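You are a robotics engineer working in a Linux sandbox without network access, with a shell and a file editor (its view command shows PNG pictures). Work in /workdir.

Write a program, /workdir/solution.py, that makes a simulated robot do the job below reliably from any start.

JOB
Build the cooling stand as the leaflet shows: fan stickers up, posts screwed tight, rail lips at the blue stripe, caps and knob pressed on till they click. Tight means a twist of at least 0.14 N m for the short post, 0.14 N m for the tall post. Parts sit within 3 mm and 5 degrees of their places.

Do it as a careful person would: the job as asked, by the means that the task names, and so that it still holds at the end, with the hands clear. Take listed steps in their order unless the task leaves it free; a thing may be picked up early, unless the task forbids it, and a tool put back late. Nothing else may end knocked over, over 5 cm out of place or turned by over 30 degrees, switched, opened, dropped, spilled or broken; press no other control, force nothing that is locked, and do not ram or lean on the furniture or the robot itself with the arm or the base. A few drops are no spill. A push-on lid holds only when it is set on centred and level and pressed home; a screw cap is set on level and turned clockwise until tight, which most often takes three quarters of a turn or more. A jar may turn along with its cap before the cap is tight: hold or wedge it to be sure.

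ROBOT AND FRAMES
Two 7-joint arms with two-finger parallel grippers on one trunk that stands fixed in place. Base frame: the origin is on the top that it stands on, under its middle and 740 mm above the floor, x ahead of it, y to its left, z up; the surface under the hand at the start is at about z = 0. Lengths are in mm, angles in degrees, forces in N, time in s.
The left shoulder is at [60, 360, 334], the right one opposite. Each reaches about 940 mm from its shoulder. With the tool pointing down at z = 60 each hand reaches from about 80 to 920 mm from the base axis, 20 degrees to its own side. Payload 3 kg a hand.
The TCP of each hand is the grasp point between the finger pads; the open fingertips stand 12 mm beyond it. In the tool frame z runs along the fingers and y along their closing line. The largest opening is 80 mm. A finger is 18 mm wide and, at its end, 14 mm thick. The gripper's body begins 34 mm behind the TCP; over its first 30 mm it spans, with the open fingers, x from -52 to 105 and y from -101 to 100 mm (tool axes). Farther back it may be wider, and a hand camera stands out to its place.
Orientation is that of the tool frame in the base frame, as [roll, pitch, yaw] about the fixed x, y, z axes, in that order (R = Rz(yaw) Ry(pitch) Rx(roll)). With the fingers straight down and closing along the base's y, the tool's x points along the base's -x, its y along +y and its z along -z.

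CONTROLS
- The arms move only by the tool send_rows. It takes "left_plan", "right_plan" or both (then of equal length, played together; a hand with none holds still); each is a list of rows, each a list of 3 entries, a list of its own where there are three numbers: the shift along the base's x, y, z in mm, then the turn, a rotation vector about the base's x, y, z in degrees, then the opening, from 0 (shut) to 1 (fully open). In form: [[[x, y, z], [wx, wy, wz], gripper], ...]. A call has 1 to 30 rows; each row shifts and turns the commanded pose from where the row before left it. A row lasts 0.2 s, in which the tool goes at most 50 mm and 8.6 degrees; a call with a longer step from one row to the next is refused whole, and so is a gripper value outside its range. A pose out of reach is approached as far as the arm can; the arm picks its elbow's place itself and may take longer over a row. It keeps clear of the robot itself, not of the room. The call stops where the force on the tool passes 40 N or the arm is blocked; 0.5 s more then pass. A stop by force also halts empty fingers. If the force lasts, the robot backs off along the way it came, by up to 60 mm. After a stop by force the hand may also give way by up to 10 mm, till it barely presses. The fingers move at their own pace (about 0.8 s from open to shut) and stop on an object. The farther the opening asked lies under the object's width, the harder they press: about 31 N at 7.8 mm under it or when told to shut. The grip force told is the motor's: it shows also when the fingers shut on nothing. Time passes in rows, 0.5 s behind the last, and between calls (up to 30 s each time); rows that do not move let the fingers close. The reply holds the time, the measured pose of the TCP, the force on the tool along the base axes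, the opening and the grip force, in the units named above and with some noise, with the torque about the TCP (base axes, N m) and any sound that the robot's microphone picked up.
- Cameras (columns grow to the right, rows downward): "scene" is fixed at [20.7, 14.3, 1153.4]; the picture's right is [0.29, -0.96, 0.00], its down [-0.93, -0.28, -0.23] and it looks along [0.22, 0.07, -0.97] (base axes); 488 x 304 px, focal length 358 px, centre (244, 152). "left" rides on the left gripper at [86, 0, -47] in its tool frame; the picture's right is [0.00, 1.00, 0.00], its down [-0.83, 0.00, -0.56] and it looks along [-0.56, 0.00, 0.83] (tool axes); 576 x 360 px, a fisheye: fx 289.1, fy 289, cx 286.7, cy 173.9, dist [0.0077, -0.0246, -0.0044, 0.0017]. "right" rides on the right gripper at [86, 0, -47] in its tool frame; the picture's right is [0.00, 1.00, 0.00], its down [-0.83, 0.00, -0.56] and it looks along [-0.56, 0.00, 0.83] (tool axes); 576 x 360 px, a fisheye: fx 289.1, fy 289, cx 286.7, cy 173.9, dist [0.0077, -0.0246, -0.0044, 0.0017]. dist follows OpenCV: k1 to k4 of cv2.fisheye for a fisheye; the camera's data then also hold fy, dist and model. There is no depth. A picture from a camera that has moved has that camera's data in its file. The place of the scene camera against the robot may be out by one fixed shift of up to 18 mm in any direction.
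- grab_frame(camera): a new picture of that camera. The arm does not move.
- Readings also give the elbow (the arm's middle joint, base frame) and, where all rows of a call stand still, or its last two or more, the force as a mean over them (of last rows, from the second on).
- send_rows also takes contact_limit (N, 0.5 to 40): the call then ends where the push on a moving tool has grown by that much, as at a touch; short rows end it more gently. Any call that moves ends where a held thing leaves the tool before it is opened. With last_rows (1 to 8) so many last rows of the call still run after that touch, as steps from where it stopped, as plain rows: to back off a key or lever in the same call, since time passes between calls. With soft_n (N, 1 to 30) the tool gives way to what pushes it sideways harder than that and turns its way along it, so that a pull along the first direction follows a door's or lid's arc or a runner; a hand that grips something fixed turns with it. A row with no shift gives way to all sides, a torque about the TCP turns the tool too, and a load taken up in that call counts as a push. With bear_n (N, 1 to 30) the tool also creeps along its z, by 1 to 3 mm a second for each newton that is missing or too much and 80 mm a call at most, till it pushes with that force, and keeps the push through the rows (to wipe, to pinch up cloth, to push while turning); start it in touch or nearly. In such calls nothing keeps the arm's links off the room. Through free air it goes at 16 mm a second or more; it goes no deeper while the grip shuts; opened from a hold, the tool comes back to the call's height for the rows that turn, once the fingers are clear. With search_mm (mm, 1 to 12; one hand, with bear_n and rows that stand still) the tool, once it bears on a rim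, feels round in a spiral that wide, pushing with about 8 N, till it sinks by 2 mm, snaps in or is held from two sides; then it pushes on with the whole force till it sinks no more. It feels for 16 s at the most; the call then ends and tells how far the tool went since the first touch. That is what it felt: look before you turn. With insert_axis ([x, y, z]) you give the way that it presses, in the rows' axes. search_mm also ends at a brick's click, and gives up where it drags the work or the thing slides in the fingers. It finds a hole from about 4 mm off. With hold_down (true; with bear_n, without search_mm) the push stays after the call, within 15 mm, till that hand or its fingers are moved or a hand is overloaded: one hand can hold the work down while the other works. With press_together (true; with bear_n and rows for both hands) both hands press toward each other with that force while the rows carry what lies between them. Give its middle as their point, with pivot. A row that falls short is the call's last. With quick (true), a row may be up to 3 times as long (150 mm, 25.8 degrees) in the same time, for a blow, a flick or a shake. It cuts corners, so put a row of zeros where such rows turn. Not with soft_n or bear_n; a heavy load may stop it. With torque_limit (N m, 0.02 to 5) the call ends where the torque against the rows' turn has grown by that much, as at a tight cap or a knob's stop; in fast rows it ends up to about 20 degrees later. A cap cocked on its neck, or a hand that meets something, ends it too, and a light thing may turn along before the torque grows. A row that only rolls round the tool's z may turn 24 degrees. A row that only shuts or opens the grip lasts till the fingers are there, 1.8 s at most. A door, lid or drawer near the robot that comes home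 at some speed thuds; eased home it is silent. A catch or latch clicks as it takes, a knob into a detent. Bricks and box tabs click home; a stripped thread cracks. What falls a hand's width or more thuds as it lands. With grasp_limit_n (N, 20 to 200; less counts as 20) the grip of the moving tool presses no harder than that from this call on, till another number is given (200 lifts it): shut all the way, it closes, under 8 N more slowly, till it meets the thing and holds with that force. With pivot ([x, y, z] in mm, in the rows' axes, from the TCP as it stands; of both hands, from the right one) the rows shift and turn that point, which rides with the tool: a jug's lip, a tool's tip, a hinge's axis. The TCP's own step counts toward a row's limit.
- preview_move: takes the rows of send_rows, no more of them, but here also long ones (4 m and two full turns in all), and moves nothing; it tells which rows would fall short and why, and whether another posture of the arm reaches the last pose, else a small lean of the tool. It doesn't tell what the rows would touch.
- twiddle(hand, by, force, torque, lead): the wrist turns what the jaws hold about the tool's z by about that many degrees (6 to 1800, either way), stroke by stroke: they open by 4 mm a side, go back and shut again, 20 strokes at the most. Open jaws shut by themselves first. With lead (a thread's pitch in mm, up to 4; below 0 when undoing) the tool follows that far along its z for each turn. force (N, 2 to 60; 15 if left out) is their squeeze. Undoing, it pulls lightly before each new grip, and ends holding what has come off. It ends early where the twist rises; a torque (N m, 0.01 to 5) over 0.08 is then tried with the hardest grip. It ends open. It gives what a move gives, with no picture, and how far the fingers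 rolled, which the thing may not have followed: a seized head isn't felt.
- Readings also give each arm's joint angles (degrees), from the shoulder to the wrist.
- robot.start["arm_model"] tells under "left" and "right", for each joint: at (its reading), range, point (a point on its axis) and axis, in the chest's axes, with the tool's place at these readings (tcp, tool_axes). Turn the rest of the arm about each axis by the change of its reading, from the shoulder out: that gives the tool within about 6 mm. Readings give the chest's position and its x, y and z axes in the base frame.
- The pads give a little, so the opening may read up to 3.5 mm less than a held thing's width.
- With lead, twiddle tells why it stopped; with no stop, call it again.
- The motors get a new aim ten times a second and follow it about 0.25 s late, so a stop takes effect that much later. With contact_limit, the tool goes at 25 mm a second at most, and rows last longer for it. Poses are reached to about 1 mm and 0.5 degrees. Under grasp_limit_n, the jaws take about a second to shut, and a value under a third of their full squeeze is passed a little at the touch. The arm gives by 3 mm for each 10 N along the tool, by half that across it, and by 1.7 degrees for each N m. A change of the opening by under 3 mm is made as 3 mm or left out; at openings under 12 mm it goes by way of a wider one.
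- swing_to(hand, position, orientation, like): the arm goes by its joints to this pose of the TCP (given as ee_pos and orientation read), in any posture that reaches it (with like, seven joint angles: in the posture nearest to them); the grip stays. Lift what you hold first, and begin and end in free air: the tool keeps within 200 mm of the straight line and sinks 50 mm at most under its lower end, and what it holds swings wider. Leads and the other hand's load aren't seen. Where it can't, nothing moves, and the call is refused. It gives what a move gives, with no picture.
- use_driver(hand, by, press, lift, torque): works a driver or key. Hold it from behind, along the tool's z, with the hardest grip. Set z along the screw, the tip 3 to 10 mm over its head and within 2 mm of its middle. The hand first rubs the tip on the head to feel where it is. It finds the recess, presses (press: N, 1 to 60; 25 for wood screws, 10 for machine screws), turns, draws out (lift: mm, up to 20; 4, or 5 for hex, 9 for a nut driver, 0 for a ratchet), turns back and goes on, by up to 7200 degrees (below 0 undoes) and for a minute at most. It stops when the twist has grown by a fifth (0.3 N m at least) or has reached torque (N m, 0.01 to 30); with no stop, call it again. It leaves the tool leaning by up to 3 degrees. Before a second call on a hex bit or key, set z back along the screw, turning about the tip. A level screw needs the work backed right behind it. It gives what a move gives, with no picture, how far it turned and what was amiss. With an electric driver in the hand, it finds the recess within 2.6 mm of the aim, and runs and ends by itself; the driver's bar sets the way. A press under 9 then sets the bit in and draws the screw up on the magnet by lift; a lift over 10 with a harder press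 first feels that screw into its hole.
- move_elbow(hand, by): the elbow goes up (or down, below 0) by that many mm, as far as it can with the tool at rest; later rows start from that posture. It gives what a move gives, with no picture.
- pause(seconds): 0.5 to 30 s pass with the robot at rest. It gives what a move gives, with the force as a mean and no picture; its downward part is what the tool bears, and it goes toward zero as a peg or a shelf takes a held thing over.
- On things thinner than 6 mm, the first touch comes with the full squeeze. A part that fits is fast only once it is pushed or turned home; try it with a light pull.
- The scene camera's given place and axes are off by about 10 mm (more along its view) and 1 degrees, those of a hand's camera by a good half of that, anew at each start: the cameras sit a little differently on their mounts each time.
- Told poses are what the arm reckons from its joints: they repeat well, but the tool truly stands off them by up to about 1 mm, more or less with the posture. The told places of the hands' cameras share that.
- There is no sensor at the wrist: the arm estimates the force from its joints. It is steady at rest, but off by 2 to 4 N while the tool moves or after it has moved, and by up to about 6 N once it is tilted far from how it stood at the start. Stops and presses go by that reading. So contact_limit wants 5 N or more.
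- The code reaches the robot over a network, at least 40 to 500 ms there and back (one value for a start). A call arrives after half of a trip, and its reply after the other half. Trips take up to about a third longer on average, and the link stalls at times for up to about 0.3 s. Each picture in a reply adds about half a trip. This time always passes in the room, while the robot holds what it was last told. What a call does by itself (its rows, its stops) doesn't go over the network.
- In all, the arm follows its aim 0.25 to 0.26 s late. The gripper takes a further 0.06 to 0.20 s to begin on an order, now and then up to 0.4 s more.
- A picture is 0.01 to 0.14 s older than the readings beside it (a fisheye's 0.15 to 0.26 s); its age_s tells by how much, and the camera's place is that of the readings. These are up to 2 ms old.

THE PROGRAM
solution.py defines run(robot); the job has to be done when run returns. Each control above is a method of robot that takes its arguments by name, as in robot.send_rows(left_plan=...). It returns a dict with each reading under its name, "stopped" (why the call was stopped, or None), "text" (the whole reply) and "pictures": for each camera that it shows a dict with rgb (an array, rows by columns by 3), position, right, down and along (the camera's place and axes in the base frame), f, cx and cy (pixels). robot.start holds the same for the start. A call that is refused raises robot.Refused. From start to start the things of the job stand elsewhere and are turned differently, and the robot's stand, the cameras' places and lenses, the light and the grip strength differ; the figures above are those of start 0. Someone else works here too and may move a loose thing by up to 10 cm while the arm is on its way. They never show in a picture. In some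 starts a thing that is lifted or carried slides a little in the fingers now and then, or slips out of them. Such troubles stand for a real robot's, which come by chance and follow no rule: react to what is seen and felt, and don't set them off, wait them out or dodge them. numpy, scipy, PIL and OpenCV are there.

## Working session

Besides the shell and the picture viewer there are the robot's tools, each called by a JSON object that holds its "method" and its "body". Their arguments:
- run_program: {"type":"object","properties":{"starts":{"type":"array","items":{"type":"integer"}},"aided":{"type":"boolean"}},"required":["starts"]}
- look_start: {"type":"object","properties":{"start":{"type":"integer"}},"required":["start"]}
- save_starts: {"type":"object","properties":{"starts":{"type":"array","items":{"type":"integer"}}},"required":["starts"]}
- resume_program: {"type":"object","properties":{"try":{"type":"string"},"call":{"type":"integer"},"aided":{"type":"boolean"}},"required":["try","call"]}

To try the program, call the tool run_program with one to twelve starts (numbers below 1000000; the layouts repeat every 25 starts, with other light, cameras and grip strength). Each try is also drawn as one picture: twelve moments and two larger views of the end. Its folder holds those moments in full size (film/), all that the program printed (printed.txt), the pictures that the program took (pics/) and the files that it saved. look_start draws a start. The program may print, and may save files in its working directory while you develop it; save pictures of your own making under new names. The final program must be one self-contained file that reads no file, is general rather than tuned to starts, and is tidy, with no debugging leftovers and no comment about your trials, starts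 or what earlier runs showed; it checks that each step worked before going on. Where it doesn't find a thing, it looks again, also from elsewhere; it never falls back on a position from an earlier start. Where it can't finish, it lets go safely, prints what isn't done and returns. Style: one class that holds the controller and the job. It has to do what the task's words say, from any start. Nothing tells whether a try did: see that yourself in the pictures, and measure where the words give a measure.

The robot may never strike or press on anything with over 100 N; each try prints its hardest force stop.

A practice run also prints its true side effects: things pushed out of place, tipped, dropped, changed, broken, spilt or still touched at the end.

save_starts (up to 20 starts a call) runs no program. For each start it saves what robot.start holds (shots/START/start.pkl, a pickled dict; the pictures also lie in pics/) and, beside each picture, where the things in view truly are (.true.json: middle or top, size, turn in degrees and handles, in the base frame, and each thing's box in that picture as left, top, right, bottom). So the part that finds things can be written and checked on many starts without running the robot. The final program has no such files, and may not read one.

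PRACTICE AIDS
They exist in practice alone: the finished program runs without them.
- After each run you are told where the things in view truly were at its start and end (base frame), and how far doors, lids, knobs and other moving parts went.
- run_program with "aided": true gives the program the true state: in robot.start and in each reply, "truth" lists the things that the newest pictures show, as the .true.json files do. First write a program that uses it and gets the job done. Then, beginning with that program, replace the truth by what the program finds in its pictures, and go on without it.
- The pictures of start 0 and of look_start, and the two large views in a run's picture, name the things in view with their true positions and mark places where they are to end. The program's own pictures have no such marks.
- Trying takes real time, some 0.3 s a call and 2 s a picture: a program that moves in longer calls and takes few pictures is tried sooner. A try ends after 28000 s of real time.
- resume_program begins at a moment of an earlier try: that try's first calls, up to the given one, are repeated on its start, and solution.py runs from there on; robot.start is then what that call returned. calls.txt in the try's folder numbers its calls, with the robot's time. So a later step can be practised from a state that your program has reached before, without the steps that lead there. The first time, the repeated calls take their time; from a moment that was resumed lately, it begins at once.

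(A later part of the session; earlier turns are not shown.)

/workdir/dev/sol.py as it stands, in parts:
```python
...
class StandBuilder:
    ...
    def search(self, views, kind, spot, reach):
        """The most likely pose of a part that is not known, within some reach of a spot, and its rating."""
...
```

View /workdir/m1.png

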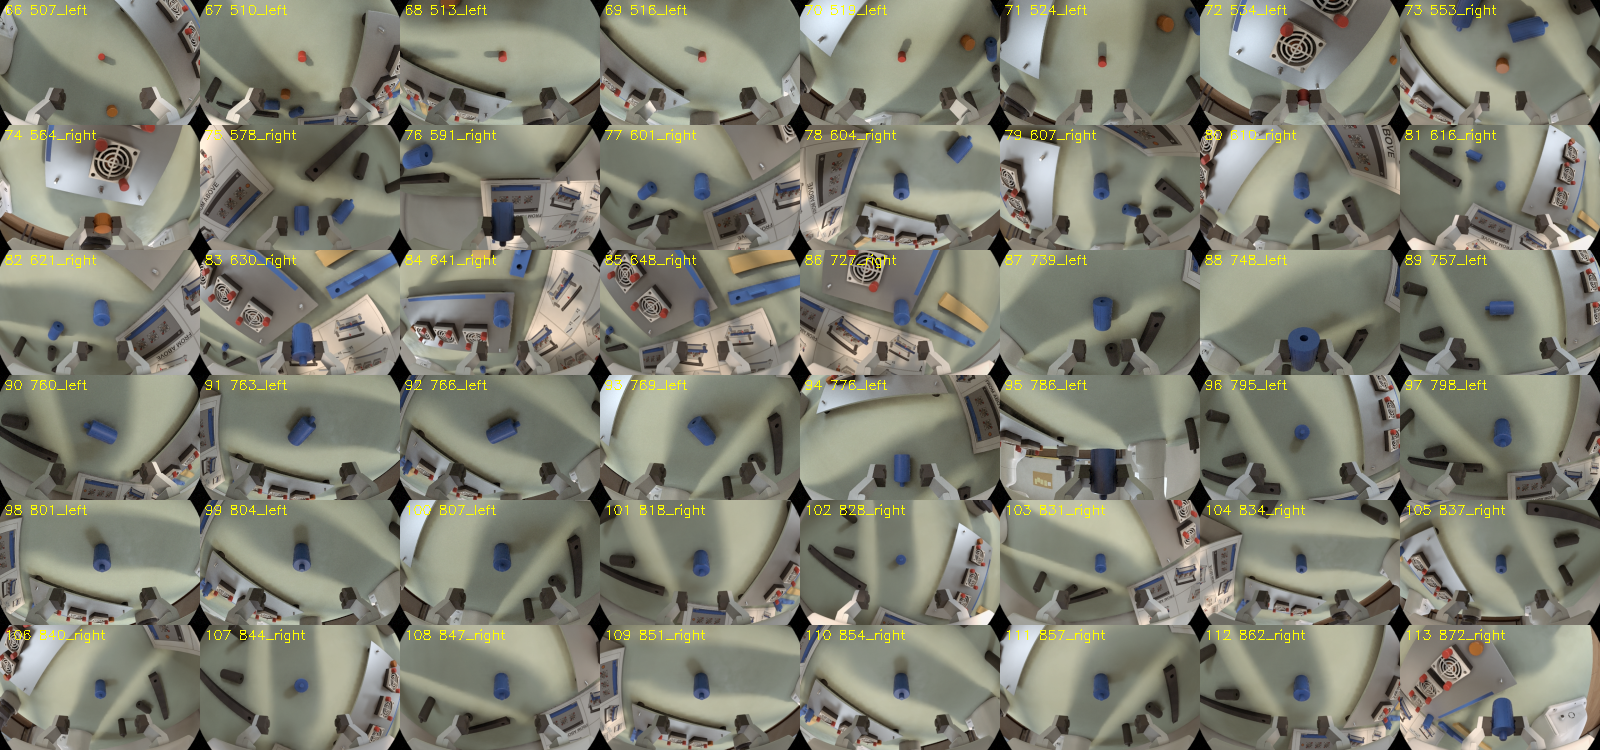

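View /workdir/m2.png

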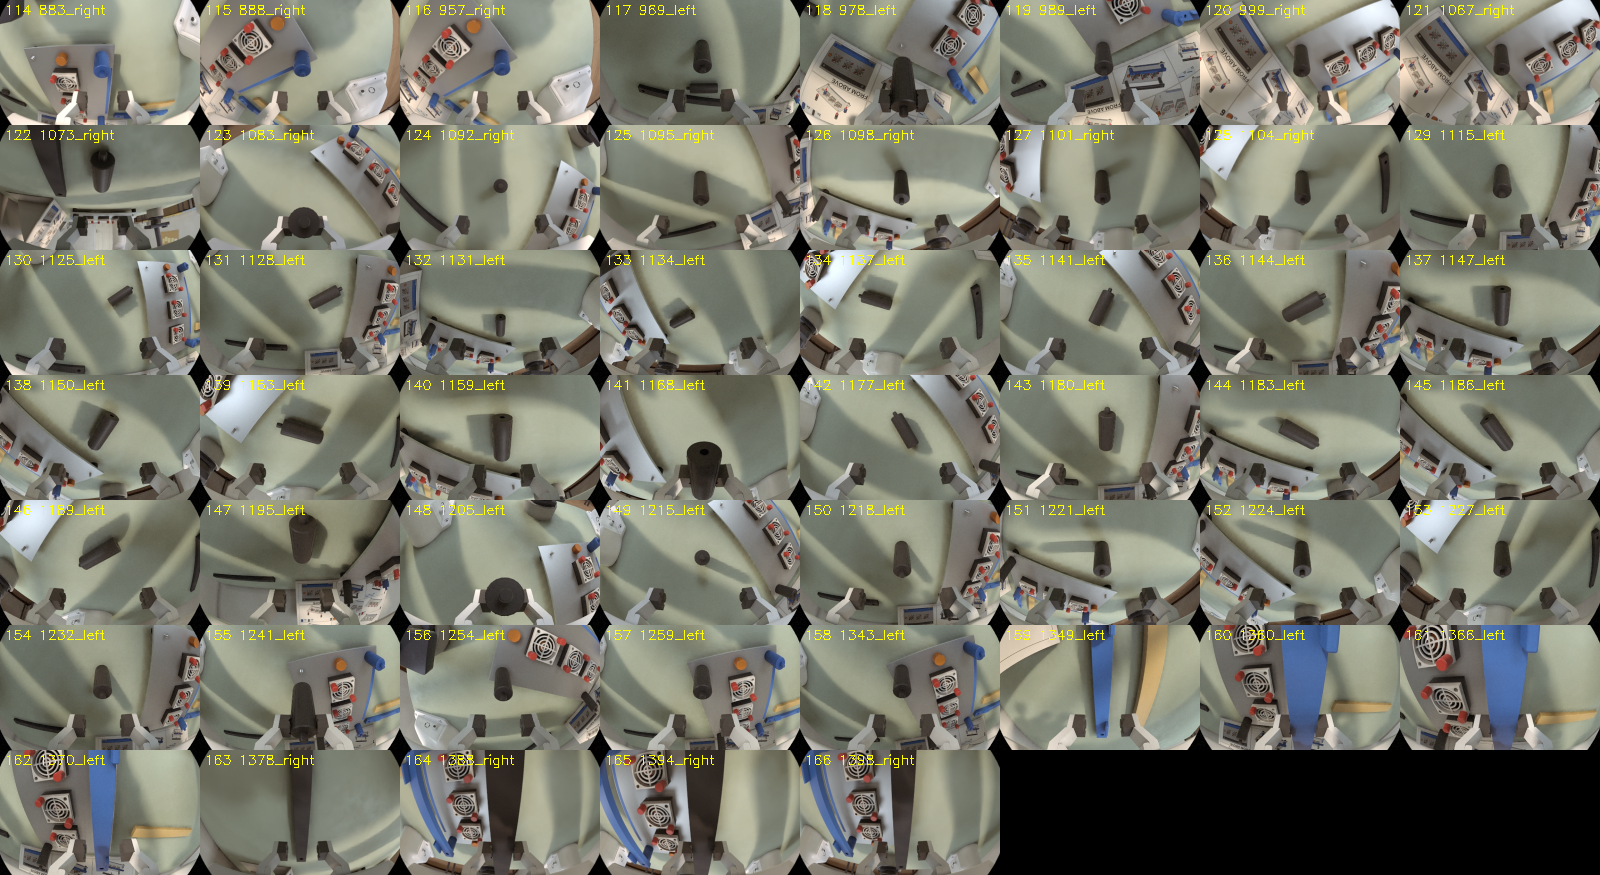

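```bash
cd /workdir; cat dev/dbg.py; ls runs/*/debug.log 2>/dev/null | wc -l; grep -l -i "force" runs/0[23]*/debug.log 2>/dev/null | head -50
```

```text
import pickle, time, traceback, sys
np.set_printoptions(suppress=True,precision=1,linewidth=190)
LOG=open('debug.log','w')
def log(*a): print(*a,file=LOG,flush=True)
class Logger:
    def __init__(s,robot): s.robot=robot; s.start=robot.start; s.Refused=robot.Refused; s.n=0; s.last=None
    def __getattr__(s,name):
        def call(**k):
            s.n+=1; d={a:(b if not a.endswith('plan') else (len(b),np.sum([x[0] for x in b],0).round(1).tolist(),np.sum([x[1] for x in b],0).round(1).tolist(),round(b[-1][2],2))) for a,b in k.items()}
            d={a:np.round(b).astype(int).tolist() if isinstance(b,list) else b for a,b in d.items()}
            head=f"  #{s.n} {name} {' '.join(f'{a[:6]}={b}' for a,b in d.items())}"
            try: r=getattr(s.robot,name)(**k)
            except s.Refused as e: log(head,'REFUSED',e); raise
            h=k.get('hand') or ('left' if 'left_plan' in k else 'right')
            if name=='grab_frame': s.last=r
            if h+'_ee_pos' in r:
                extra=[l for l in r['text'].split('\n') if not l.startswith(('stops so far','hardest press','left_','right_','chest','t:','left joints','right joints','head'))]
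                log(head,f"-> t{r['t']} {r[h+'_ee_pos']} {r[h+'_orientation']} F{r[h+'_contact_force']} T{r[h+'_torque'][2]} w{r[h+'_gripper_width']} g{r[h+'_grip_force']} q{np.round(r[h+'_joint angles']).astype(int).tolist()} {' | '.join(extra)}")
            else: log(head, r['text'][:300] if 'fall short' in r.get('text','') else '')
            return r
        return call
_fit=fit_pose
KIND={id(m):k for k,m in MODELS.items()}
FITS=[]; VIEWS=[]; SEEKS=[]
def fit_pose(views,model,pose,spread,pivot=None,blockers=()):
    f=_fit(views,model,pose,spread,pivot,blockers); who=sys._getframe(1).f_code.co_name
    if who in ('close_in','find_in_hand','find_seat','check_seat'):
        log(f' fit {who} {KIND[id(model)]} v{views[0].n} x{f.x} d{f.doubt[:3]} share {f.share:.2f} n{f.count} fill {f.filled:.2f}')
        FITS.append((who,[v.n for v in views],KIND[id(model)],pose,spread,pivot,list(blockers),f.pose))
    return f
def tell(m):
    if not m: return str(m)
    a=m.action.__name__; t=f"{a} {m.part.kind} at {middle(m.part.model,m.part.pose).round()} {m.hand[0]}{m.cost:.0f}"
    if a in ('shove','rake'): return t+f" {m.push.part.kind if a=='rake' else ''} by {m.push.shift.round()} tilt {tilt_of(getattr(m.push,'pose',m.part.pose)@m.grip):.0f}"
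    return t+f" {m.tilts}"+(f" {m.rest[:3,3].round()}" if a=='set_down' else '')
def brief(p): return (p.kind,middle(p.model,p.pose).round().astype(int).tolist(),p.pose[2,:3].round(2).tolist() if p.pose[2,2]<.999 else 'up')+(('SEATED',) if p.seated else ())
class Dbg(StandBuilder):
    def look(s,hand):
        v=super().look(hand); v.n=len(VIEWS); v.hand=hand; v.truth=s.robot.last.get('truth'); log(f' view {v.n}')
        d={k:x for k,x in vars(v).items() if k not in ('colours','gradients')}; d['rgb']=cv2.imencode('.png',d['rgb'].astype(np.uint8))[1]; VIEWS.append(d)
        return v
    def state(s): return dict(plate=s.plate,leaflet=s.leaflet,edges=s.edges,clutter=list(s.clutter),parts=[(p.kind,p.pose,p.seated) for p in s.parts],seats=[next((i for i,p in enumerate(s.parts) if p is t.part),None) for t in s.seats])
    def survey(s):
        old=list(s.parts); rec=dict(s.state(),kind=None,first=len(VIEWS),call=s.robot.n); super().survey(); SEEKS.append(dict(rec,last=len(VIEWS),found=s.state()))
        log(f'SURVEY #{s.robot.n} plate',s.plate[:2,3],round(heading(s.plate[:,0]),1),[brief(p) for p in s.parts if not any(p is o for o in old)] if old else f'{len(s.parts)} parts, leaflet {s.leaflet is not None}')
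    def seek(s,lost):
        s.rated=None; old=list(s.parts); rec=dict(s.state(),kind=lost.kind,spot=lost.spot,first=len(VIEWS),call=s.robot.n); t0=time.process_time(); super().seek(lost); SEEKS.append(dict(rec,last=len(VIEWS),found=s.state()))
        log(f'SEEK {len(SEEKS)-1} #{s.robot.n} v{rec["first"]}-{len(VIEWS)-1} {time.process_time()-t0:.0f}s',lost.kind,lost.spot.round(),lost.reaches,s.rated,[brief(p) for p in s.parts if not any(p is o for o in old)])
    def search(s,*a):
        r=super().search(*a); s.rated=(round(float(r[1]),1),middle(MODELS[a[1]],r[0]).round().tolist()); return r
    def show(s,tag,m,seat):
        if m: log(f'{tag} #{s.robot.n}',tell(m))
        return m
    def next_move(s,seat): return s.show('MOVE',super().next_move(seat),seat)
    def onward(s,h,seat): return s.show('ONWARD',super().onward(h,seat),seat)
    def stroke(s,h,axis,angle):
        t=super().stroke(h,axis,angle); log(f' stroke {angle} twist {t:.2f}'); return t
    def attempt(s,action,*a):
        try: action(*a); return True
        except (RuntimeError,s.robot.Refused) as e: log(f'TROUBLE #{s.robot.n} v{len(VIEWS)-1}',e)
        except Exception as e: log(f'TROUBLE BUG #{s.robot.n}',traceback.format_exc())
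        return False
    def finish(s,t0):
        log('END',s.now['t'],f'{time.time()-t0:.0f}s real {time.process_time():.0f}s cpu',s.robot.n,'calls','left:',[t.kind for t in s.seats if not t.done])
        for k in range(0,len(VIEWS),80): pickle.dump(VIEWS[k:k+80],open(f'views{k//80}.pkl','wb'))
        pickle.dump(dict(views=None,fits=FITS,seeks=SEEKS,tint=s.tint,mount=s.mount,start={k:v for k,v in s.robot.start.items() if k!='pictures'}),open('dump.pkl','wb'))
BUILDER=Dbg
def run(robot):
    s=BUILDER(Logger(robot)); t0=time.time()
    try: s.build()
    finally: s.finish(t0)
101
runs/020_start10/debug.log
runs/020_start12/debug.log
runs/020_start18/debug.log
runs/020_start2/debug.log
runs/020_start5/debug.log
runs/020_start7/debug.log
runs/024_start23/debug.log
runs/024_start24/debug.log
runs/024_start3/debug.log
runs/024_start8/debug.log
runs/025_start15/debug.log
runs/026_start1/debug.log
runs/026_start17/debug.log
runs/026_start9/debug.log
runs/027_start28/debug.log
runs/027_start32/debug.log
runs/027_start36/debug.log
runs/027_start44/debug.log
runs/027_start45/debug.log
runs/027_start48/debug.log
runs/027_start49/debug.log
runs/028_start27/debug.log
runs/028_start33/debug.log
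runs/028_start35/debug.log
runs/028_start40/debug.log
runs/028_start46/debug.log
runs/028_start73/debug.log
runs/028_start74/debug.log
runs/029_start73/debug.log
runs/030_start13/debug.log
runs/030_start17/debug.log
runs/030_start22/debug.log
runs/030_start9/debug.log
runs/031_start9/debug.log
runs/032_start25/debug.log
runs/032_start26/debug.log
runs/032_start29/debug.log
runs/032_start30/debug.log
runs/032_start31/debug.log
runs/032_start34/debug.log
runs/032_start37/debug.log
runs/033_start38/debug.log
runs/033_start39/debug.log
runs/033_start41/debug.log
runs/033_start42/debug.log
runs/033_start43/debug.log
runs/033_start47/debug.log
runs/033_start52/debug.log
runs/033_start98/debug.log
runs/034_start123/debug.log
```

```bash
cd /workdir && sed -n 1200,1345p solution.py
```

```text
        weakest = np.linalg.svd(jacobian, compute_uv=False)[:, -1]
        cost = ((np.maximum(25 - spare, 0) / 12) ** 2).sum(1) + (0.15 / weakest) ** 2 + (joints[:, 2] / 70) ** 2 \
            + (joints[:, 4] / 130) ** 2 + (np.maximum(45 - gap, 0) / 25) ** 2
        return np.where(gap > 5, cost, np.inf)

    def reach(self, hand, poses):
        """The cost of a straight run through the poses, and the postures in which it best begins and ends."""
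        first = track = cost = None
        for pose in poses:
            joints = postures(hand, pose, self.limits)
            if not len(joints):
                return np.inf, None
            strain = self.strain(hand, joints)
            if first is None:
                first, track, cost = joints, joints, strain
                continue
            jumps = cdist(track, joints)
            nearest = jumps.argmin(1)
            track, cost = joints[nearest], np.maximum(cost, strain[nearest]) + (jumps.min(1) / 50) ** 4
        best = (cost + norm(first - self.joints(hand), axis=1) / (50 if self.held[hand] else 500)).argmin()
        return (cost[best], np.array([first[best], track[best]])) if cost[best] < 25 else (np.inf, None)

    def way_gaps(self, hand, joints, other=None):
        """The least gap of arm, hand and load in each of the postures."""
        shape = np.vstack([HAND_BODY, finger_points(self.opening(hand))[::2]])
        part = self.held[hand]
        if part is not None:
            edge = part.model.edges[:, 0]
            load = carry(part.grasp, edge[np.linspace(0, len(edge) - 1, 60).astype(int)])
            shape = np.vstack([shape, np.c_[load, np.full(len(load), 2)]])
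        links = arm_frames(hand, joints)
        points, other = on_link(links[-1], shape), self.joints(OTHER[hand]) if other is None else other
        return np.minimum.reduce([self.arm_gap(hand, links, other) + 10, self.self_gap(links, shape) + 10,
                                  self.hand_gap(hand, points, shape[:, 3], other),
                                  (points[..., 2] - shape[:, 3]).min(1) - 10])

    def way_is_clear(self, hand, start, end):
        """Whether a swing of all joints from one posture to another keeps clear; near its ends it may be as tight."""
        joints = np.linspace(start, end, int(np.abs(end - start).max() / 4) + 3)
        gaps, share = self.way_gaps(hand, joints), np.linspace(0, 1, len(joints))
        wanted = np.minimum(22, np.minimum(gaps[0] + 60 * share, gaps[-1] + 60 * (1 - share)) - 6)
        return bool((gaps >= np.maximum(wanted, min(gaps[0], gaps[-1], 2) - 1)).all())

    def stops(self, hand, start, goal):
        """Postures that a way may pass through: over its ends and its line, drawn back, and scattered between."""
        ends, wishes = [tool_pose(hand, start), tool_pose(hand, goal)], []
        for pose, joints in zip(ends, (start, goal)):
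            outward = (pose[:3, 3] - SHOULDER * (MIRROR if hand == 'left' else 1)) * [1, 1, 0]
            shifts = [out * outward / norm(outward) + [0, 0, up]
                      for out, up in ((0, 35), (0, 70), (0, 180), (60, 40), (130, 130), (-110, 110))]
            wishes += [(nudged(pose, shift), joints) for shift in shifts]
        shift, spin = difference(*ends)
        for share, out, up in itertools.product((0.25, 0.5, 0.75), (0, 90), (15, 50)):
            wishes.append((nudged(ends[0], share * shift + [out, 0, up], share * spin), start + share * (goal - start)))
        options = [(postures(hand, pose, self.limits), joints) for pose, joints in wishes]
        stops = [found[norm(found - joints, axis=1).argmin()] for found, joints in options if len(found)]
        drawn = [np.r_[np.clip(mix[0] + mix[2], -20, 50), HOME[1:6], mix[6]] for mix in np.linspace(start, goal, 3)]
        drawn += [np.r_[end[0], np.clip(end[1], -60, -10), end[2], 125, end[4], 80, end[6]] for end in (start, goal)]
        stops += drawn + [(stop + end) / 2 for stop in drawn for end in (start, goal)]
        yield stops
        chance = np.random.default_rng(0)
        scattered = np.array(stops)[chance.integers(len(stops), size=80)] + chance.normal(0, 20, (80, 7))
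        yield stops + list(np.clip(scattered, self.limits[:, 0] + 6, self.limits[:, 1] - 6))

    def route(self, hand, goal):
        """Postures that lead to the goal by clear swings, or None. A part is carried low where there is a choice."""
        start = self.joints(hand)
        if not self.held[hand] and self.way_is_clear(hand, start, goal):
            return [goal]
        wanted = np.clip(self.way_gaps(hand, np.array([start, goal])).min(), 12, 25)
        for stops in self.stops(hand, start, goal):
            stops = np.vstack([start, goal, np.array(stops)[self.way_gaps(hand, np.array(stops)) >= wanted]])
            queue, done = [(0.0, 0.0, [0])], set()
            while queue:
                _, length, way = heapq.heappop(queue)
                if way[-1] in done or (len(way) > 1 and not self.way_is_clear(hand, *stops[way[-2:]])):
                    continue
                if way[-1] == 1:
                    return stops[way[1:]]
                done.add(way[-1])
                peaks = arm_frames(hand, np.linspace(stops[way[-1]], stops, 5))[-1][0][..., 2].max(0)
                lengths = length + 15 + norm(stops - stops[way[-1]], axis=1) * (np.maximum(peaks / 130, 1) ** 2
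                                                                                if self.held[hand] else 1)
                for i in set(range(len(stops))) - done:
                    ahead = 1.3 * norm(stops[i] - goal) + 15 * (i != 1)
                    heapq.heappush(queue, (lengths[i] + ahead, lengths[i], way + [i]))
        return None

    def swing(self, hand, goal, splits=3):
        """Swings to a posture; in halves where the tool would stray or the robot would choose another posture."""
        start, pose = self.joints(hand), tool_pose(hand, goal)
        links = arm_frames(hand, np.linspace(start, goal, 13))
        elbow, wrist, tcp = links[3][0], links[5][0], links[-1][0]
        stray = norm(tcp - np.linspace(tcp[0], tcp[-1], 13), axis=1).max()
        sinks = (tcp[:, 2].min() < min(tcp[0, 2], tcp[-1, 2]) - 30
                 or elbow[-1, 2] < min(elbow[0, 2] - 40, wrist[-1, 2] + 30))
        if not splits or (stray < 130 and not sinks):
            angles = Rotation.from_matrix(pose[:3, :3]).as_euler('xyz', degrees=True)
            try:
                reply = self.robot.swing_to(hand=hand, position=pose[:3, 3].tolist(), orientation=angles.tolist(),
                                            like=goal.tolist())
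            except self.robot.Refused:
                if not splits:
                    return self.glide(hand, pose)
            else:
                if not self.note(reply) or norm(arm_frames(hand, self.joints(hand))[3][0] - elbow[-1]) > 70:
                    raise RuntimeError(f'the {hand} arm did not reach its posture')
                return
        self.swing(hand, (start + goal) / 2, splits - 1)
        self.swing(hand, goal, splits - 1)

    def follow(self, hand, goal):
        way = self.route(hand, goal)
        if way is None:
            raise RuntimeError(f'the {hand} arm finds no clear way')
        for stop in way:
            self.swing(hand, stop)

    def make_way(self, hand, track, later=()):
        """Parks the other arm so that it leaves room for some postures, and if it can for later ones as well."""
        def room(rest, postures):
            return min(sphere_gap(*arm_spheres(hand, joints), *arm_spheres(other, rest)) for joints in postures)

        other, both = OTHER[hand], [*track, *later]
        rests = [parked(other, tool_pose(hand, joints)[:3, 3]) for joints in both]
        enough = min(room(rests[0], track) - 2, 50)
        rests = [self.joints(other)] * bool(self.pose(other)[2, 3] > 450) + rests
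        rest = max((rest for rest in rests if room(rest, track) > enough), key=lambda rest: min(room(rest, both), 50))
        if np.abs(self.joints(other) - rest).max() > 4:
            if self.route(other, rest) is None:
                self.follow(hand, np.r_[WAITING, self.joints(hand)[6]])
            self.follow(other, rest)

    def travel(self, hand, track, later=()):
        """Takes the other arm out of the way, then swings to the first of some postures."""
        self.make_way(hand, track, later)
        self.follow(hand, track[0])

    def visit(self, hand, poses):
        """Travels to the easiest of the poses. Tells whether one could be reached."""
        options = [self.reach(hand, [pose]) for pose in poses]
        for _, track in sorted((option for option in options if option[1] is not None), key=lambda o: o[0]):
            if self.way_gaps(hand, track, parked(OTHER[hand], tool_pose(hand, track[0])[:3, 3]))[0] > 15:
                try:
                    self.travel(hand, track)
                    return True
```

```bash
cd /workdir && python - <<'E'
import glob,re,collections
c=collections.Counter()
for f in sorted(glob.glob('runs/0[23]*/debug.log')):
    if int(f[5:8])<27: continue
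    for l in open(f,errors='ignore'):
        m=re.search(r'\] ([^\[\]]*(?:stopped|Stopped|STOP)[^|]*)',l)
        if m: c[re.sub(r'-?[\d.]+','N',m.group(1))[:150]]+=1
for k,v in c.most_common(30): print(v,k)
E
```

```text
516 stopped in row N (right hand): the torque grew by the amount asked; the commanded pose is now the measured one

444 stopped in row N (left hand): the force on the tool changed by as much as was asked; the commanded pose now lies on the row's line, as far along as th
314 stopped in row N (right hand): the force on the tool changed by as much as was asked; the commanded pose now lies on the row's line, as far along as t
290 stopped in row N (left hand): the torque grew by the amount asked; the commanded pose is now the measured one

14 the right wrist leant on something, up to N N | stopped (right hand): the arm was blocked (hand on something outside); the commanded pose is now the m
9 stopped in row N (left hand): the held thing left the tool; the commanded pose is now the measured one

7 stopped (left hand): the held thing left the tool; the commanded pose is now the measured one

6 stopped (right hand): the held thing left the tool; the commanded pose is now the measured one

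5 stopped in row N (right hand): the force on the tool passed its limit at N N (the readings are from after the stop); the commanded pose is now the mea
5 | stopped in row N (right hand): it sank and bears again, or is held from two sides; the commanded pose is now the measured one

4 stopped in row N (right hand): the held thing left the tool; the commanded pose is now the measured one

4 | heard: snap | stopped in row N (left hand): it sank and bears again, or is held from two sides; the commanded pose is now the measured one

4 | stopped in row N (left hand): it sank and bears again, or is held from two sides; the commanded pose is now the measured one

3 stopped in row N (left hand): the force on the tool passed its limit at N N (the readings are from after the stop); the commanded pose is now the meas
2 | heard: snap | stopped in row N (right hand): it sank and bears again, or is held from two sides; the commanded pose is now the measured one

1 the right forearm leant on something, up to N N | stopped (right hand): the arm was blocked (forearm on something outside); the commanded pose is now 
1 heard: snap | stopped in row N (left hand): the force on the tool changed by as much as was asked; the commanded pose now lies on the row's line, as f
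1 the right wrist leant on something, up to N N | stopped (right hand): the force on the tool passed its limit at N N (the readings are from after the s
1 the right wrist leant on something, up to N N | stopped (right hand): the arm was blocked; the commanded pose is now the measured one

1 heard: snap | stopped in row N (right hand): the force on the tool passed its limit at N N (the readings are from after the stop); the commanded pose 
1 stopped (right hand): the force on the tool passed its limit at N N (the readings are from after the stop); the commanded pose is now the measured one
```

```bash
cd /workdir && python - <<'E'
import glob,re
for f in sorted(glob.glob('runs/0[23]*/debug.log')):
    if int(f[5:8])<27: continue
    L=open(f,errors='ignore').read().split('\n'); mv=''
    for i,l in enumerate(L):
        if l.startswith(('MOVE','ONWARD','SEEK','SURVEY')): mv=l[:90]
        if 'passed its limit' in l or 'leant on' in l:
            print(f[5:-10],'|',mv); print('     ',re.sub(r'; the commanded.*|\(the readings.*','',l)[:330])
E
```

```text
027_start48 | MOVE #1445 tall post at [ 382. -248.   33.] r cost 10 tilts (0, 0) seat [128.  72.  24.]
        #1469 send_rows right_=(12, [-0.4, -0.1, -13.6], [0.1, 0.0, -0.4], 0.0) contac=10 -> t3082.9 [89.9, 66.5, 88.6] [-179.8, -0.3, 85.8] F[-0.1, 1.2, -4.2] T0.07 w23.7 g44.1 q[11, 30, 66, 147, -57, 33, -140] stopped in row 8 (right hand): the force on the tool passed its limit at 40 N 
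028_start27 | MOVE #1087 tall post at [ 275. -245.   13.] l cost 6 tilts (-32, 58) table [ 290. -145.   
        #1091 swing_to hand=right positi=[535, -336, 696] orient=[-135, 17, -119] like=[35, -35, -17, 114, -36, 60, -30] -> t2200.6 [607.1, -284.7, 603.7] [-127.7, -8.6, -98.7] F[0.3, 1.3, 0.2] T-0.26 w79.6 g0.1 q[40, -26, -23, 120, -51, 45, -45] the right forearm leant on something, up to 69 N | stopped (right hand): the arm was bloc
030_start13 | SURVEY #63 plate [302.4  48.9] -91.3 19 parts, leaflet True
        #77 swing_to hand=right positi=[614, -266, 183] orient=[180, -34, 150] like=[-1, 29, 5, 99, 16, 81, 28] -> t214.0 [611.9, -264.2, 177.0] [177.6, -32.7, 154.9] F[-2.4, 0.7, 0.8] T-0.33 w80.0 g0.0 q[0, 29, 5, 101, 16, 79, 24] the right wrist leant on something, up to 31 N | stopped (right hand): the arm was blocked (hand on some
030_start13 | SURVEY #63 plate [302.4  48.9] -91.3 19 parts, leaflet True
        #78 swing_to hand=right positi=[566, -250, 284] orient=[178, -24, -176] like=[9, 12, 1, 108, 5, 85, 6] -> t215.8 [565.2, -250.0, 283.6] [177.7, -24.3, -176.4] F[-1.3, -1.1, -1.5] T-0.12 w80.0 g0.0 q[8, 12, 2, 108, 5, 84, 6] the right wrist leant on something, up to 9 N
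030_start13 | SURVEY #63 plate [302.4  48.9] -91.3 19 parts, leaflet True
        #79 swing_to hand=right positi=[614, -221, 183] orient=[-180, -34, -150] like=[19, 34, -3, 90, -6, 89, -12] -> t218.5 [595.2, -227.5, 201.9] [179.4, -32.4, -154.0] F[-1.3, -2.0, 1.7] T-0.04 w80.0 g0.1 q[17, 28, -2, 96, -4, 88, -9] the right wrist leant on something, up to 52 N | stopped (right hand): the arm was blocked (hand 
030_start13 | SURVEY #63 plate [302.4  48.9] -91.3 19 parts, leaflet True
        #95 swing_to hand=right positi=[614, -266, 253] orient=[180, -34, 150] like=[6, 24, -3, 96, 19, 90, 28] -> t250.6 [598.3, -263.1, 249.4] [-178.5, -32.9, 148.4] F[-0.9, 0.3, 1.1] T0.03 w80.0 g0.0 q[6, 21, -2, 101, 18, 87, 29] the right wrist leant on something, up to 49 N | stopped (right hand): the arm was blocked (hand on som
030_start13 | SURVEY #63 plate [302.4  48.9] -91.3 19 parts, leaflet True
        #97 swing_to hand=right positi=[614, -221, 253] orient=[-180, -34, -150] like=[17, 30, 0, 86, -7, 97, -12] -> t255.2 [594.7, -226.0, 262.7] [179.9, -33.1, -152.8] F[-1.1, -1.6, -0.5] T-0.17 w80.0 g0.1 q[15, 25, 1, 92, -6, 96, -9] the right wrist leant on something, up to 60 N | stopped (right hand): the arm was blocked (hand o
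030_start13 | SEEK 1 #98 v19-22 17s plain rail [ 575. -243.   67.] [270] (2.7, [577.0, -243.0, 7.0]) []
        #101 swing_to hand=right positi=[615, -265, 187] orient=[180, -34, 150] like=[-1, 29, 5, 98, 16, 82, 28] -> t279.0 [597.1, -260.9, 203.7] [179.7, -32.7, 153.8] F[-1.4, 1.2, 0.4] T0.02 w80.0 g0.1 q[1, 25, 4, 103, 15, 82, 26] the right wrist leant on something, up to 50 N | stopped (right hand): the arm was blocked (hand on some
030_start13 | SEEK 1 #98 v19-22 17s plain rail [ 575. -243.   67.] [270] (2.7, [577.0, -243.0, 7.0]) []
        #103 swing_to hand=right positi=[615, -220, 187] orient=[180, -34, -150] like=[19, 34, -3, 89, -6, 90, -12] -> t283.7 [596.1, -228.7, 206.1] [179.9, -32.4, -153.6] F[-0.2, -1.5, 0.0] T-0.08 w80.0 g0.1 q[17, 28, -2, 96, -5, 88, -9] the right wrist leant on something, up to 175 N | stopped (right hand): the arm was blocked (hand
030_start13 | SEEK 1 #98 v19-22 17s plain rail [ 575. -243.   67.] [270] (2.7, [577.0, -243.0, 7.0]) []
        #119 swing_to hand=right positi=[615, -265, 257] orient=[180, -34, 150] like=[6, 24, -3, 95, 19, 90, 28] -> t314.9 [613.9, -263.0, 249.5] [-177.7, -31.7, 147.0] F[-1.1, 0.3, 1.1] T-0.01 w80.0 g0.0 q[7, 23, -3, 97, 18, 87, 31] the right wrist leant on something, up to 80 N | stopped (right hand): the arm was blocked (hand on so
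030_start13 | SEEK 1 #98 v19-22 17s plain rail [ 575. -243.   67.] [270] (2.7, [577.0, -243.0, 7.0]) []
        #121 swing_to hand=right positi=[615, -221, 257] orient=[-180, -34, -150] like=[17, 30, 0, 86, -7, 98, -12] -> t318.9 [607.9, -227.2, 268.4] [179.8, -32.6, -153.2] F[-2.7, -1.1, -0.5] T-0.08 w80.0 g0.0 q[15, 27, 1, 88, -6, 97, -10] the right wrist leant on something, up to 109 N | stopped (right hand): the arm was blocked (han
030_start13 | SEEK 1 #98 v19-22 17s plain rail [ 575. -243.   67.] [270] (2.7, [577.0, -243.0, 7.0]) []
        #122 send_rows left_p=(1, [0.0, 0.0, 0.0], [0.0, 0.0, 0.0], 1.0) -> t320.1 [321.2, 429.9, 665.6] [179.9, 25.2, -165.0] F[0.1, -0.5, 1.4] T-0.2 w80.0 g0.0 q[-14, -55, 0, 121, 0, 89, 0] the right wrist leant on something, up to 36 N
030_start13 | MOVE #122 plain rail at [ 577. -243.    7.] r cost 2 tilts (0, 0) seat [ 0. 72. 90.]
        #123 send_rows left_p=(1, [0.0, 0.0, 0.0], [0.0, 0.0, 0.0], 0.43) -> t336.7 [321.0, 429.8, 665.6] [179.9, 25.2, -165.0] F[0.3, -0.7, 1.3] T-0.19 w33.6 g0.0 q[-14, -55, 0, 121, 0, 89, 0] the right wrist leant on something, up to 16 N
030_start13 | MOVE #122 plain rail at [ 577. -243.    7.] r cost 2 tilts (0, 0) seat [ 0. 72. 90.]
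        #124 swing_to hand=right positi=[329, -360, 669] orient=[-180, 25, -180] like=[0, -55, 0, 120, 0, 90, 0] -> t340.2 [328.9, -360.2, 669.4] [180.0, 24.8, -179.8] F[0.2, 1.5, -0.3] T0.05 w80.0 g0.0 q[1, -55, 0, 120, 0, 90, 0] the right wrist leant on something, up to 16 N
030_start13 | SEEK 14 #446 v83-86 15s lipped rail [ 224. -256.   12.] (40, 270) (2.3, [220.0, -261.0, 13
        #465 swing_to hand=right positi=[615, -265, 183] orient=[-180, -34, 150] like=[-1, 29, 5, 99, 16, 81, 28] -> t1136.5 [613.6, -263.1, 176.1] [-178.5, -32.1, 147.8] F[-2.6, -0.7, 0.8] T0.02 w80.0 g0.0 q[0, 29, 5, 100, 15, 79, 30] the right wrist leant on something, up to 36 N | stopped (right hand): the force on the tool passed 
030_start13 | SEEK 14 #446 v83-86 15s lipped rail [ 224. -256.   12.] (40, 270) (2.3, [220.0, -261.0, 13
        #466 swing_to hand=right positi=[567, -250, 284] orient=[179, -25, -180] like=[10, 12, 1, 107, 5, 85, 9] -> t1138.4 [567.1, -249.7, 284.3] [179.5, -24.6, -179.5] F[-1.7, -1.3, 2.1] T-0.19 w80.0 g0.1 q[9, 12, 2, 107, 4, 85, 9] the right wrist leant on something, up to 17 N
030_start13 | SEEK 14 #446 v83-86 15s lipped rail [ 224. -256.   12.] (40, 270) (2.3, [220.0, -261.0, 13
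        #467 swing_to hand=right positi=[615, -220, 183] orient=[180, -34, -150] like=[19, 34, -3, 90, -6, 89, -12] -> t1141.1 [597.4, -226.3, 201.6] [179.7, -31.6, -155.1] F[-1.3, -0.4, 0.3] T0.11 w80.0 g0.1 q[17, 28, -2, 96, -4, 87, -8] the right wrist leant on something, up to 192 N | stopped (right hand): the arm was blocked (hand
030_start13 | SEEK 14 #446 v83-86 15s lipped rail [ 224. -256.   12.] (40, 270) (2.3, [220.0, -261.0, 13
        #483 swing_to hand=right positi=[615, -265, 253] orient=[180, -34, 150] like=[6, 24, -3, 95, 19, 90, 28] -> t1172.7 [600.3, -261.1, 246.1] [-177.8, -32.1, 147.7] F[-0.8, -1.1, 0.9] T-0.02 w80.0 g0.0 q[6, 22, -2, 101, 17, 86, 30] the right wrist leant on something, up to 29 N | stopped (right hand): the arm was blocked
030_start13 | SEEK 14 #446 v83-86 15s lipped rail [ 224. -256.   12.] (40, 270) (2.3, [220.0, -261.0, 13
        #485 swing_to hand=right positi=[615, -220, 253] orient=[-180, -34, -150] like=[17, 30, 0, 86, -7, 97, -12] -> t1177.2 [595.8, -226.6, 264.1] [-179.9, -32.4, -154.1] F[-2.7, -1.0, -0.1] T-0.02 w80.0 g0.0 q[16, 25, 0, 92, -5, 95, -9] the right wrist leant on something, up to 52 N | stopped (right hand): the arm was blocked (han
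030_start13 | SEEK 15 #486 v88-91 16s plain rail [ 576. -243.   66.] [270] (2.7, [575.0, -245.0, 7.0]) [
        #489 swing_to hand=right positi=[614, -267, 187] orient=[-180, -34, 150] like=[-1, 29, 5, 99, 16, 82, 28] -> t1200.0 [598.1, -264.0, 199.0] [179.6, -32.8, 152.9] F[-2.4, -1.4, 0.8] T0.0 w80.0 g0.0 q[0, 25, 5, 103, 15, 81, 26] the right wrist leant on something, up to 63 N | stopped (right hand): the arm was blocked (hand on so
030_start13 | SEEK 15 #486 v88-91 16s plain rail [ 576. -243.   66.] [270] (2.7, [575.0, -245.0, 7.0]) [
        #491 swing_to hand=right positi=[614, -222, 187] orient=[-180, -34, -150] like=[19, 34, -3, 90, -6, 89, -12] -> t1204.0 [607.3, -226.1, 201.7] [179.3, -32.5, -153.3] F[-2.3, -1.2, -0.7] T0.16 w80.0 g0.0 q[17, 31, -2, 93, -4, 89, -10] the right wrist leant on something, up to 76 N | stopped (right hand): the arm was blocked (ha
030_start13 | SEEK 15 #486 v88-91 16s plain rail [ 576. -243.   66.] [270] (2.7, [575.0, -245.0, 7.0]) [
        #492 swing_to hand=right positi=[565, -220, 192] orient=[-175, -14, 177] like=[18, 14, -3, 120, 1, 61, 17] -> t1206.0 [564.9, -219.9, 191.1] [-175.4, -13.9, 177.2] F[-0.6, -1.7, 0.0] T0.26 w80.0 g0.1 q[20, 14, -4, 120, 1, 61, 17] the right wrist leant on something, up to 14 N
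030_start13 | SEEK 15 #486 v88-91 16s plain rail [ 576. -243.   66.] [270] (2.7, [575.0, -245.0, 7.0]) [
        #507 swing_to hand=right positi=[614, -267, 257] orient=[180, -34, 150] like=[6, 24, -3, 96, 19, 90, 28] -> t1235.4 [611.3, -264.8, 251.4] [-178.1, -32.5, 147.9] F[-2.9, 0.8, 1.2] T0.07 w80.0 g0.0 q[7, 23, -3, 97, 18, 88, 30] the right wrist leant on something, up to 41 N | stopped (right hand): the arm was blocked (hand on so
030_start13 | SEEK 15 #486 v88-91 16s plain rail [ 576. -243.   66.] [270] (2.7, [575.0, -245.0, 7.0]) [
        #508 swing_to hand=right positi=[562, -252, 317] orient=[179, -25, -180] like=[12, 10, -2, 106, 5, 89, 9] -> t1237.2 [561.4, -252.5, 317.5] [179.1, -24.4, -179.9] F[-1.0, -0.9, -0.6] T-0.16 w80.0 g0.2 q[10, 10, 0, 106, 5, 89, 9] the right wrist leant on something, up to 8 N
030_start13 | SEEK 15 #486 v88-91 16s plain rail [ 576. -243.   66.] [270] (2.7, [575.0, -245.0, 7.0]) [
        #509 swing_to hand=right positi=[614, -222, 257] orient=[-180, -34, -150] like=[17, 29, 0, 86, -7, 98, -12] -> t1239.3 [607.4, -229.4, 265.6] [179.8, -33.3, -151.7] F[-2.9, -1.1, -0.4] T0.26 w80.0 g0.0 q[16, 27, 0, 89, -6, 97, -11] the right wrist leant on something, up to 127 N | stopped (right hand): the arm was blocked (han
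030_start13 | SEEK 15 #486 v88-91 16s plain rail [ 576. -243.   66.] [270] (2.7, [575.0, -245.0, 7.0]) [
        #510 send_rows left_p=(1, [0.0, 0.0, 0.0], [0.0, 0.0, 0.0], 1.0) -> t1240.5 [321.2, 429.4, 665.9] [-179.9, 24.9, -164.9] F[0.4, -0.3, 2.1] T-0.02 w80.0 g0.1 q[-14, -55, 0, 121, 0, 90, 0] the right wrist leant on something, up to 24 N
032_start26 | MOVE #364 seat_part cap at [ 325. -433.    7.] r14 (0, 0)
        #392 send_rows right_=(8, [0.0, 0.0, 0.0], [0.0, 0.0, 0.0], 0.0) bear_n=24 insert=[0, 0, -1] -> t664.4 [203.3, 65.3, 61.4] [179.9, -0.1, -126.6] F[-1.1, -1.0, -0.6] T0.2 w11.0 g27.9 q[59, 17, 11, 146, -10, 17, 26] heard: snap | stopped in row 3 (right hand): the force on the tool passed its limit at 40 N 
032_start30 | MOVE #1129 seat_part lipped rail at [433. 354.   7.] l10 (0, 0)
        #1150 send_rows left_p=(11, [-0.4, 0.1, -11.9], [-0.4, 0.1, 0.2], 0.0) contac=10 -> t2201.1 [284.0, 137.4, 80.6] [179.9, 0.1, 8.9] F[-0.6, 0.9, -1.7] T0.01 w23.6 g24.2 q[12, -1, 33, 170, 3, 10, -129] stopped in row 11 (left hand): the force on the tool passed its limit at 40 N 
032_start31 | MOVE #63 seat_part fan at [293. 514.   8.] l17 (0, 0)
        #91 send_rows left_p=(1, [0.0, 0.0, 0.0], [0.0, 0.0, 0.0], 0.75) -> t225.3 [279.2, 120.1, 39.2] [179.7, -0.2, 179.2] F[-0.2, -1.1, 0.5] T0.0 w52.5 g0.1 q[47, 11, 0, 167, -2, 2, 48] stopped in row 1 (left hand): the force on the tool passed its limit at 40 N 
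032_start37 | MOVE #50 seat_part fan at [292. 638.   8.] l17 (0, 0)
        #62 send_rows left_p=(16, [0.1, 0.3, -57.0], [0.0, -0.1, -0.0], 0.75) contac=10 -> t153.0 [291.7, 638.4, 27.2] [179.6, 0.0, 117.2] F[0.3, -1.5, -0.1] T0.04 w60.1 g0.1 q[-51, 17, 1, 160, 0, 3, -113] stopped in row 14 (left hand): the force on the tool passed its limit at 40 N 
032_start37 | MOVE #511 seat_part cap at [167. -24.   6.] r11 (0, 0)
        #539 send_rows right_=(8, [0.0, 0.0, 0.0], [0.0, 0.0, 0.0], 0.0) bear_n=30 insert=[0, 0, -1] -> t1004.3 [113.5, 134.0, 59.7] [-179.5, -0.2, 31.2] F[0.3, 1.0, 1.7] T0.07 w11.3 g26.0 q[45, 28, 34, 135, -36, 25, -102] stopped in row 2 (right hand): the force on the tool passed its limit at 44 N 
033_start43 | MOVE #87 seat_part fan at [273. 310.   8.] r8 (0, 0)
        #105 send_rows right_=(27, [-0.3, 0.0, -33.0], [-0.1, 0.3, 0.0], 0.0) contac=10 -> t213.2 [299.3, 0.8, 38.9] [-179.8, -0.2, -179.9] F[0.0, 0.1, 0.2] T-0.03 w49.3 g29.2 q[45, 20, 8, 148, -13, 13, 66] stopped in row 27 (right hand): the force on the tool passed its limit at 40 N 
033_start98 | MOVE #1300 seat_part tall post at [ 437. -389.   60.] r7 (0, 0)
        #1312 swing_to hand=right positi=[94, 70, 145] orient=[180, 0, 101] like=[-5, 27, 85, 147, -45, 39, -163] -> t2354.9 [222.2, 18.9, 119.0] [173.9, 7.3, 78.4] F[3.5, -6.9, -3.8] T0.06 w23.9 g30.3 q[-8, 18, 73, 148, -40, 41, -160] stopped (right hand): the force on the tool passed its limit at 48 N 
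035_start68 | MOVE #90 seat_part fan at [273. 311.   8.] r8 (0, 0)
        #110 send_rows right_=(1, [0.0, 0.0, 0.0], [0.0, 0.0, 0.0], 0.75) -> t214.6 [301.0, -0.2, 39.7] [179.8, -0.1, -90.4] F[1.6, -1.5, 1.2] T-0.01 w53.2 g0.1 q[44, 20, 10, 148, -14, 13, -23] stopped in row 1 (right hand): the force on the tool passed its limit at 40 N 
038_start31 | MOVE #615 seat_part tall post at [ 347. -447.   33.] r10 (0, 0)
        #638 send_rows right_=(12, [0.4, 0.1, -13.2], [-0.1, 0.2, -0.0], 0.0) contac=10 -> t1504.3 [346.7, -85.2, 88.9] [-179.1, -2.5, 44.0] F[1.2, -1.6, -1.5] T0.11 w24.1 g44.3 q[75, 7, -28, 158, 17, 14, -193] stopped in row 7 (right hand): the force on the tool passed its limit at 40 N 
```

```bash
cd /workdir && cat runs/039_start420/printed.txt; cat dev/mk.sh; bash dev/mk.sh && md5sum solution.py && bash dev/mk.sh dev/dbg.py && md5sum solution.py && python -c "import ast;ast.parse(open('solution.py').read())"; df -h /workdir | tail -1
```

```text
the right hand cannot come down
the short post bears a twist of 0.28 N m after 3.9 turns
the short post bears a twist of 0.29 N m after 3.9 turns
the tall post bears a twist of 0.20 N m after 4.3 turns
the tall post is no longer where it was
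the tall post bears a twist of 0.43 N m after 3.9 turns
The stand is built.
#!/bin/bash
cd /workdir; cat src/*.py "$@" > solution.py; cat src/*.py > dev/sol.py; python3 -m py_compile solution.py
9b07123ac5ff4fc156d98fe5035f726a  solution.py
de894a511ae1125c6cd2c62306ff8baf  solution.py
/dev/vda        252G  8.5G   73G  11% /
```

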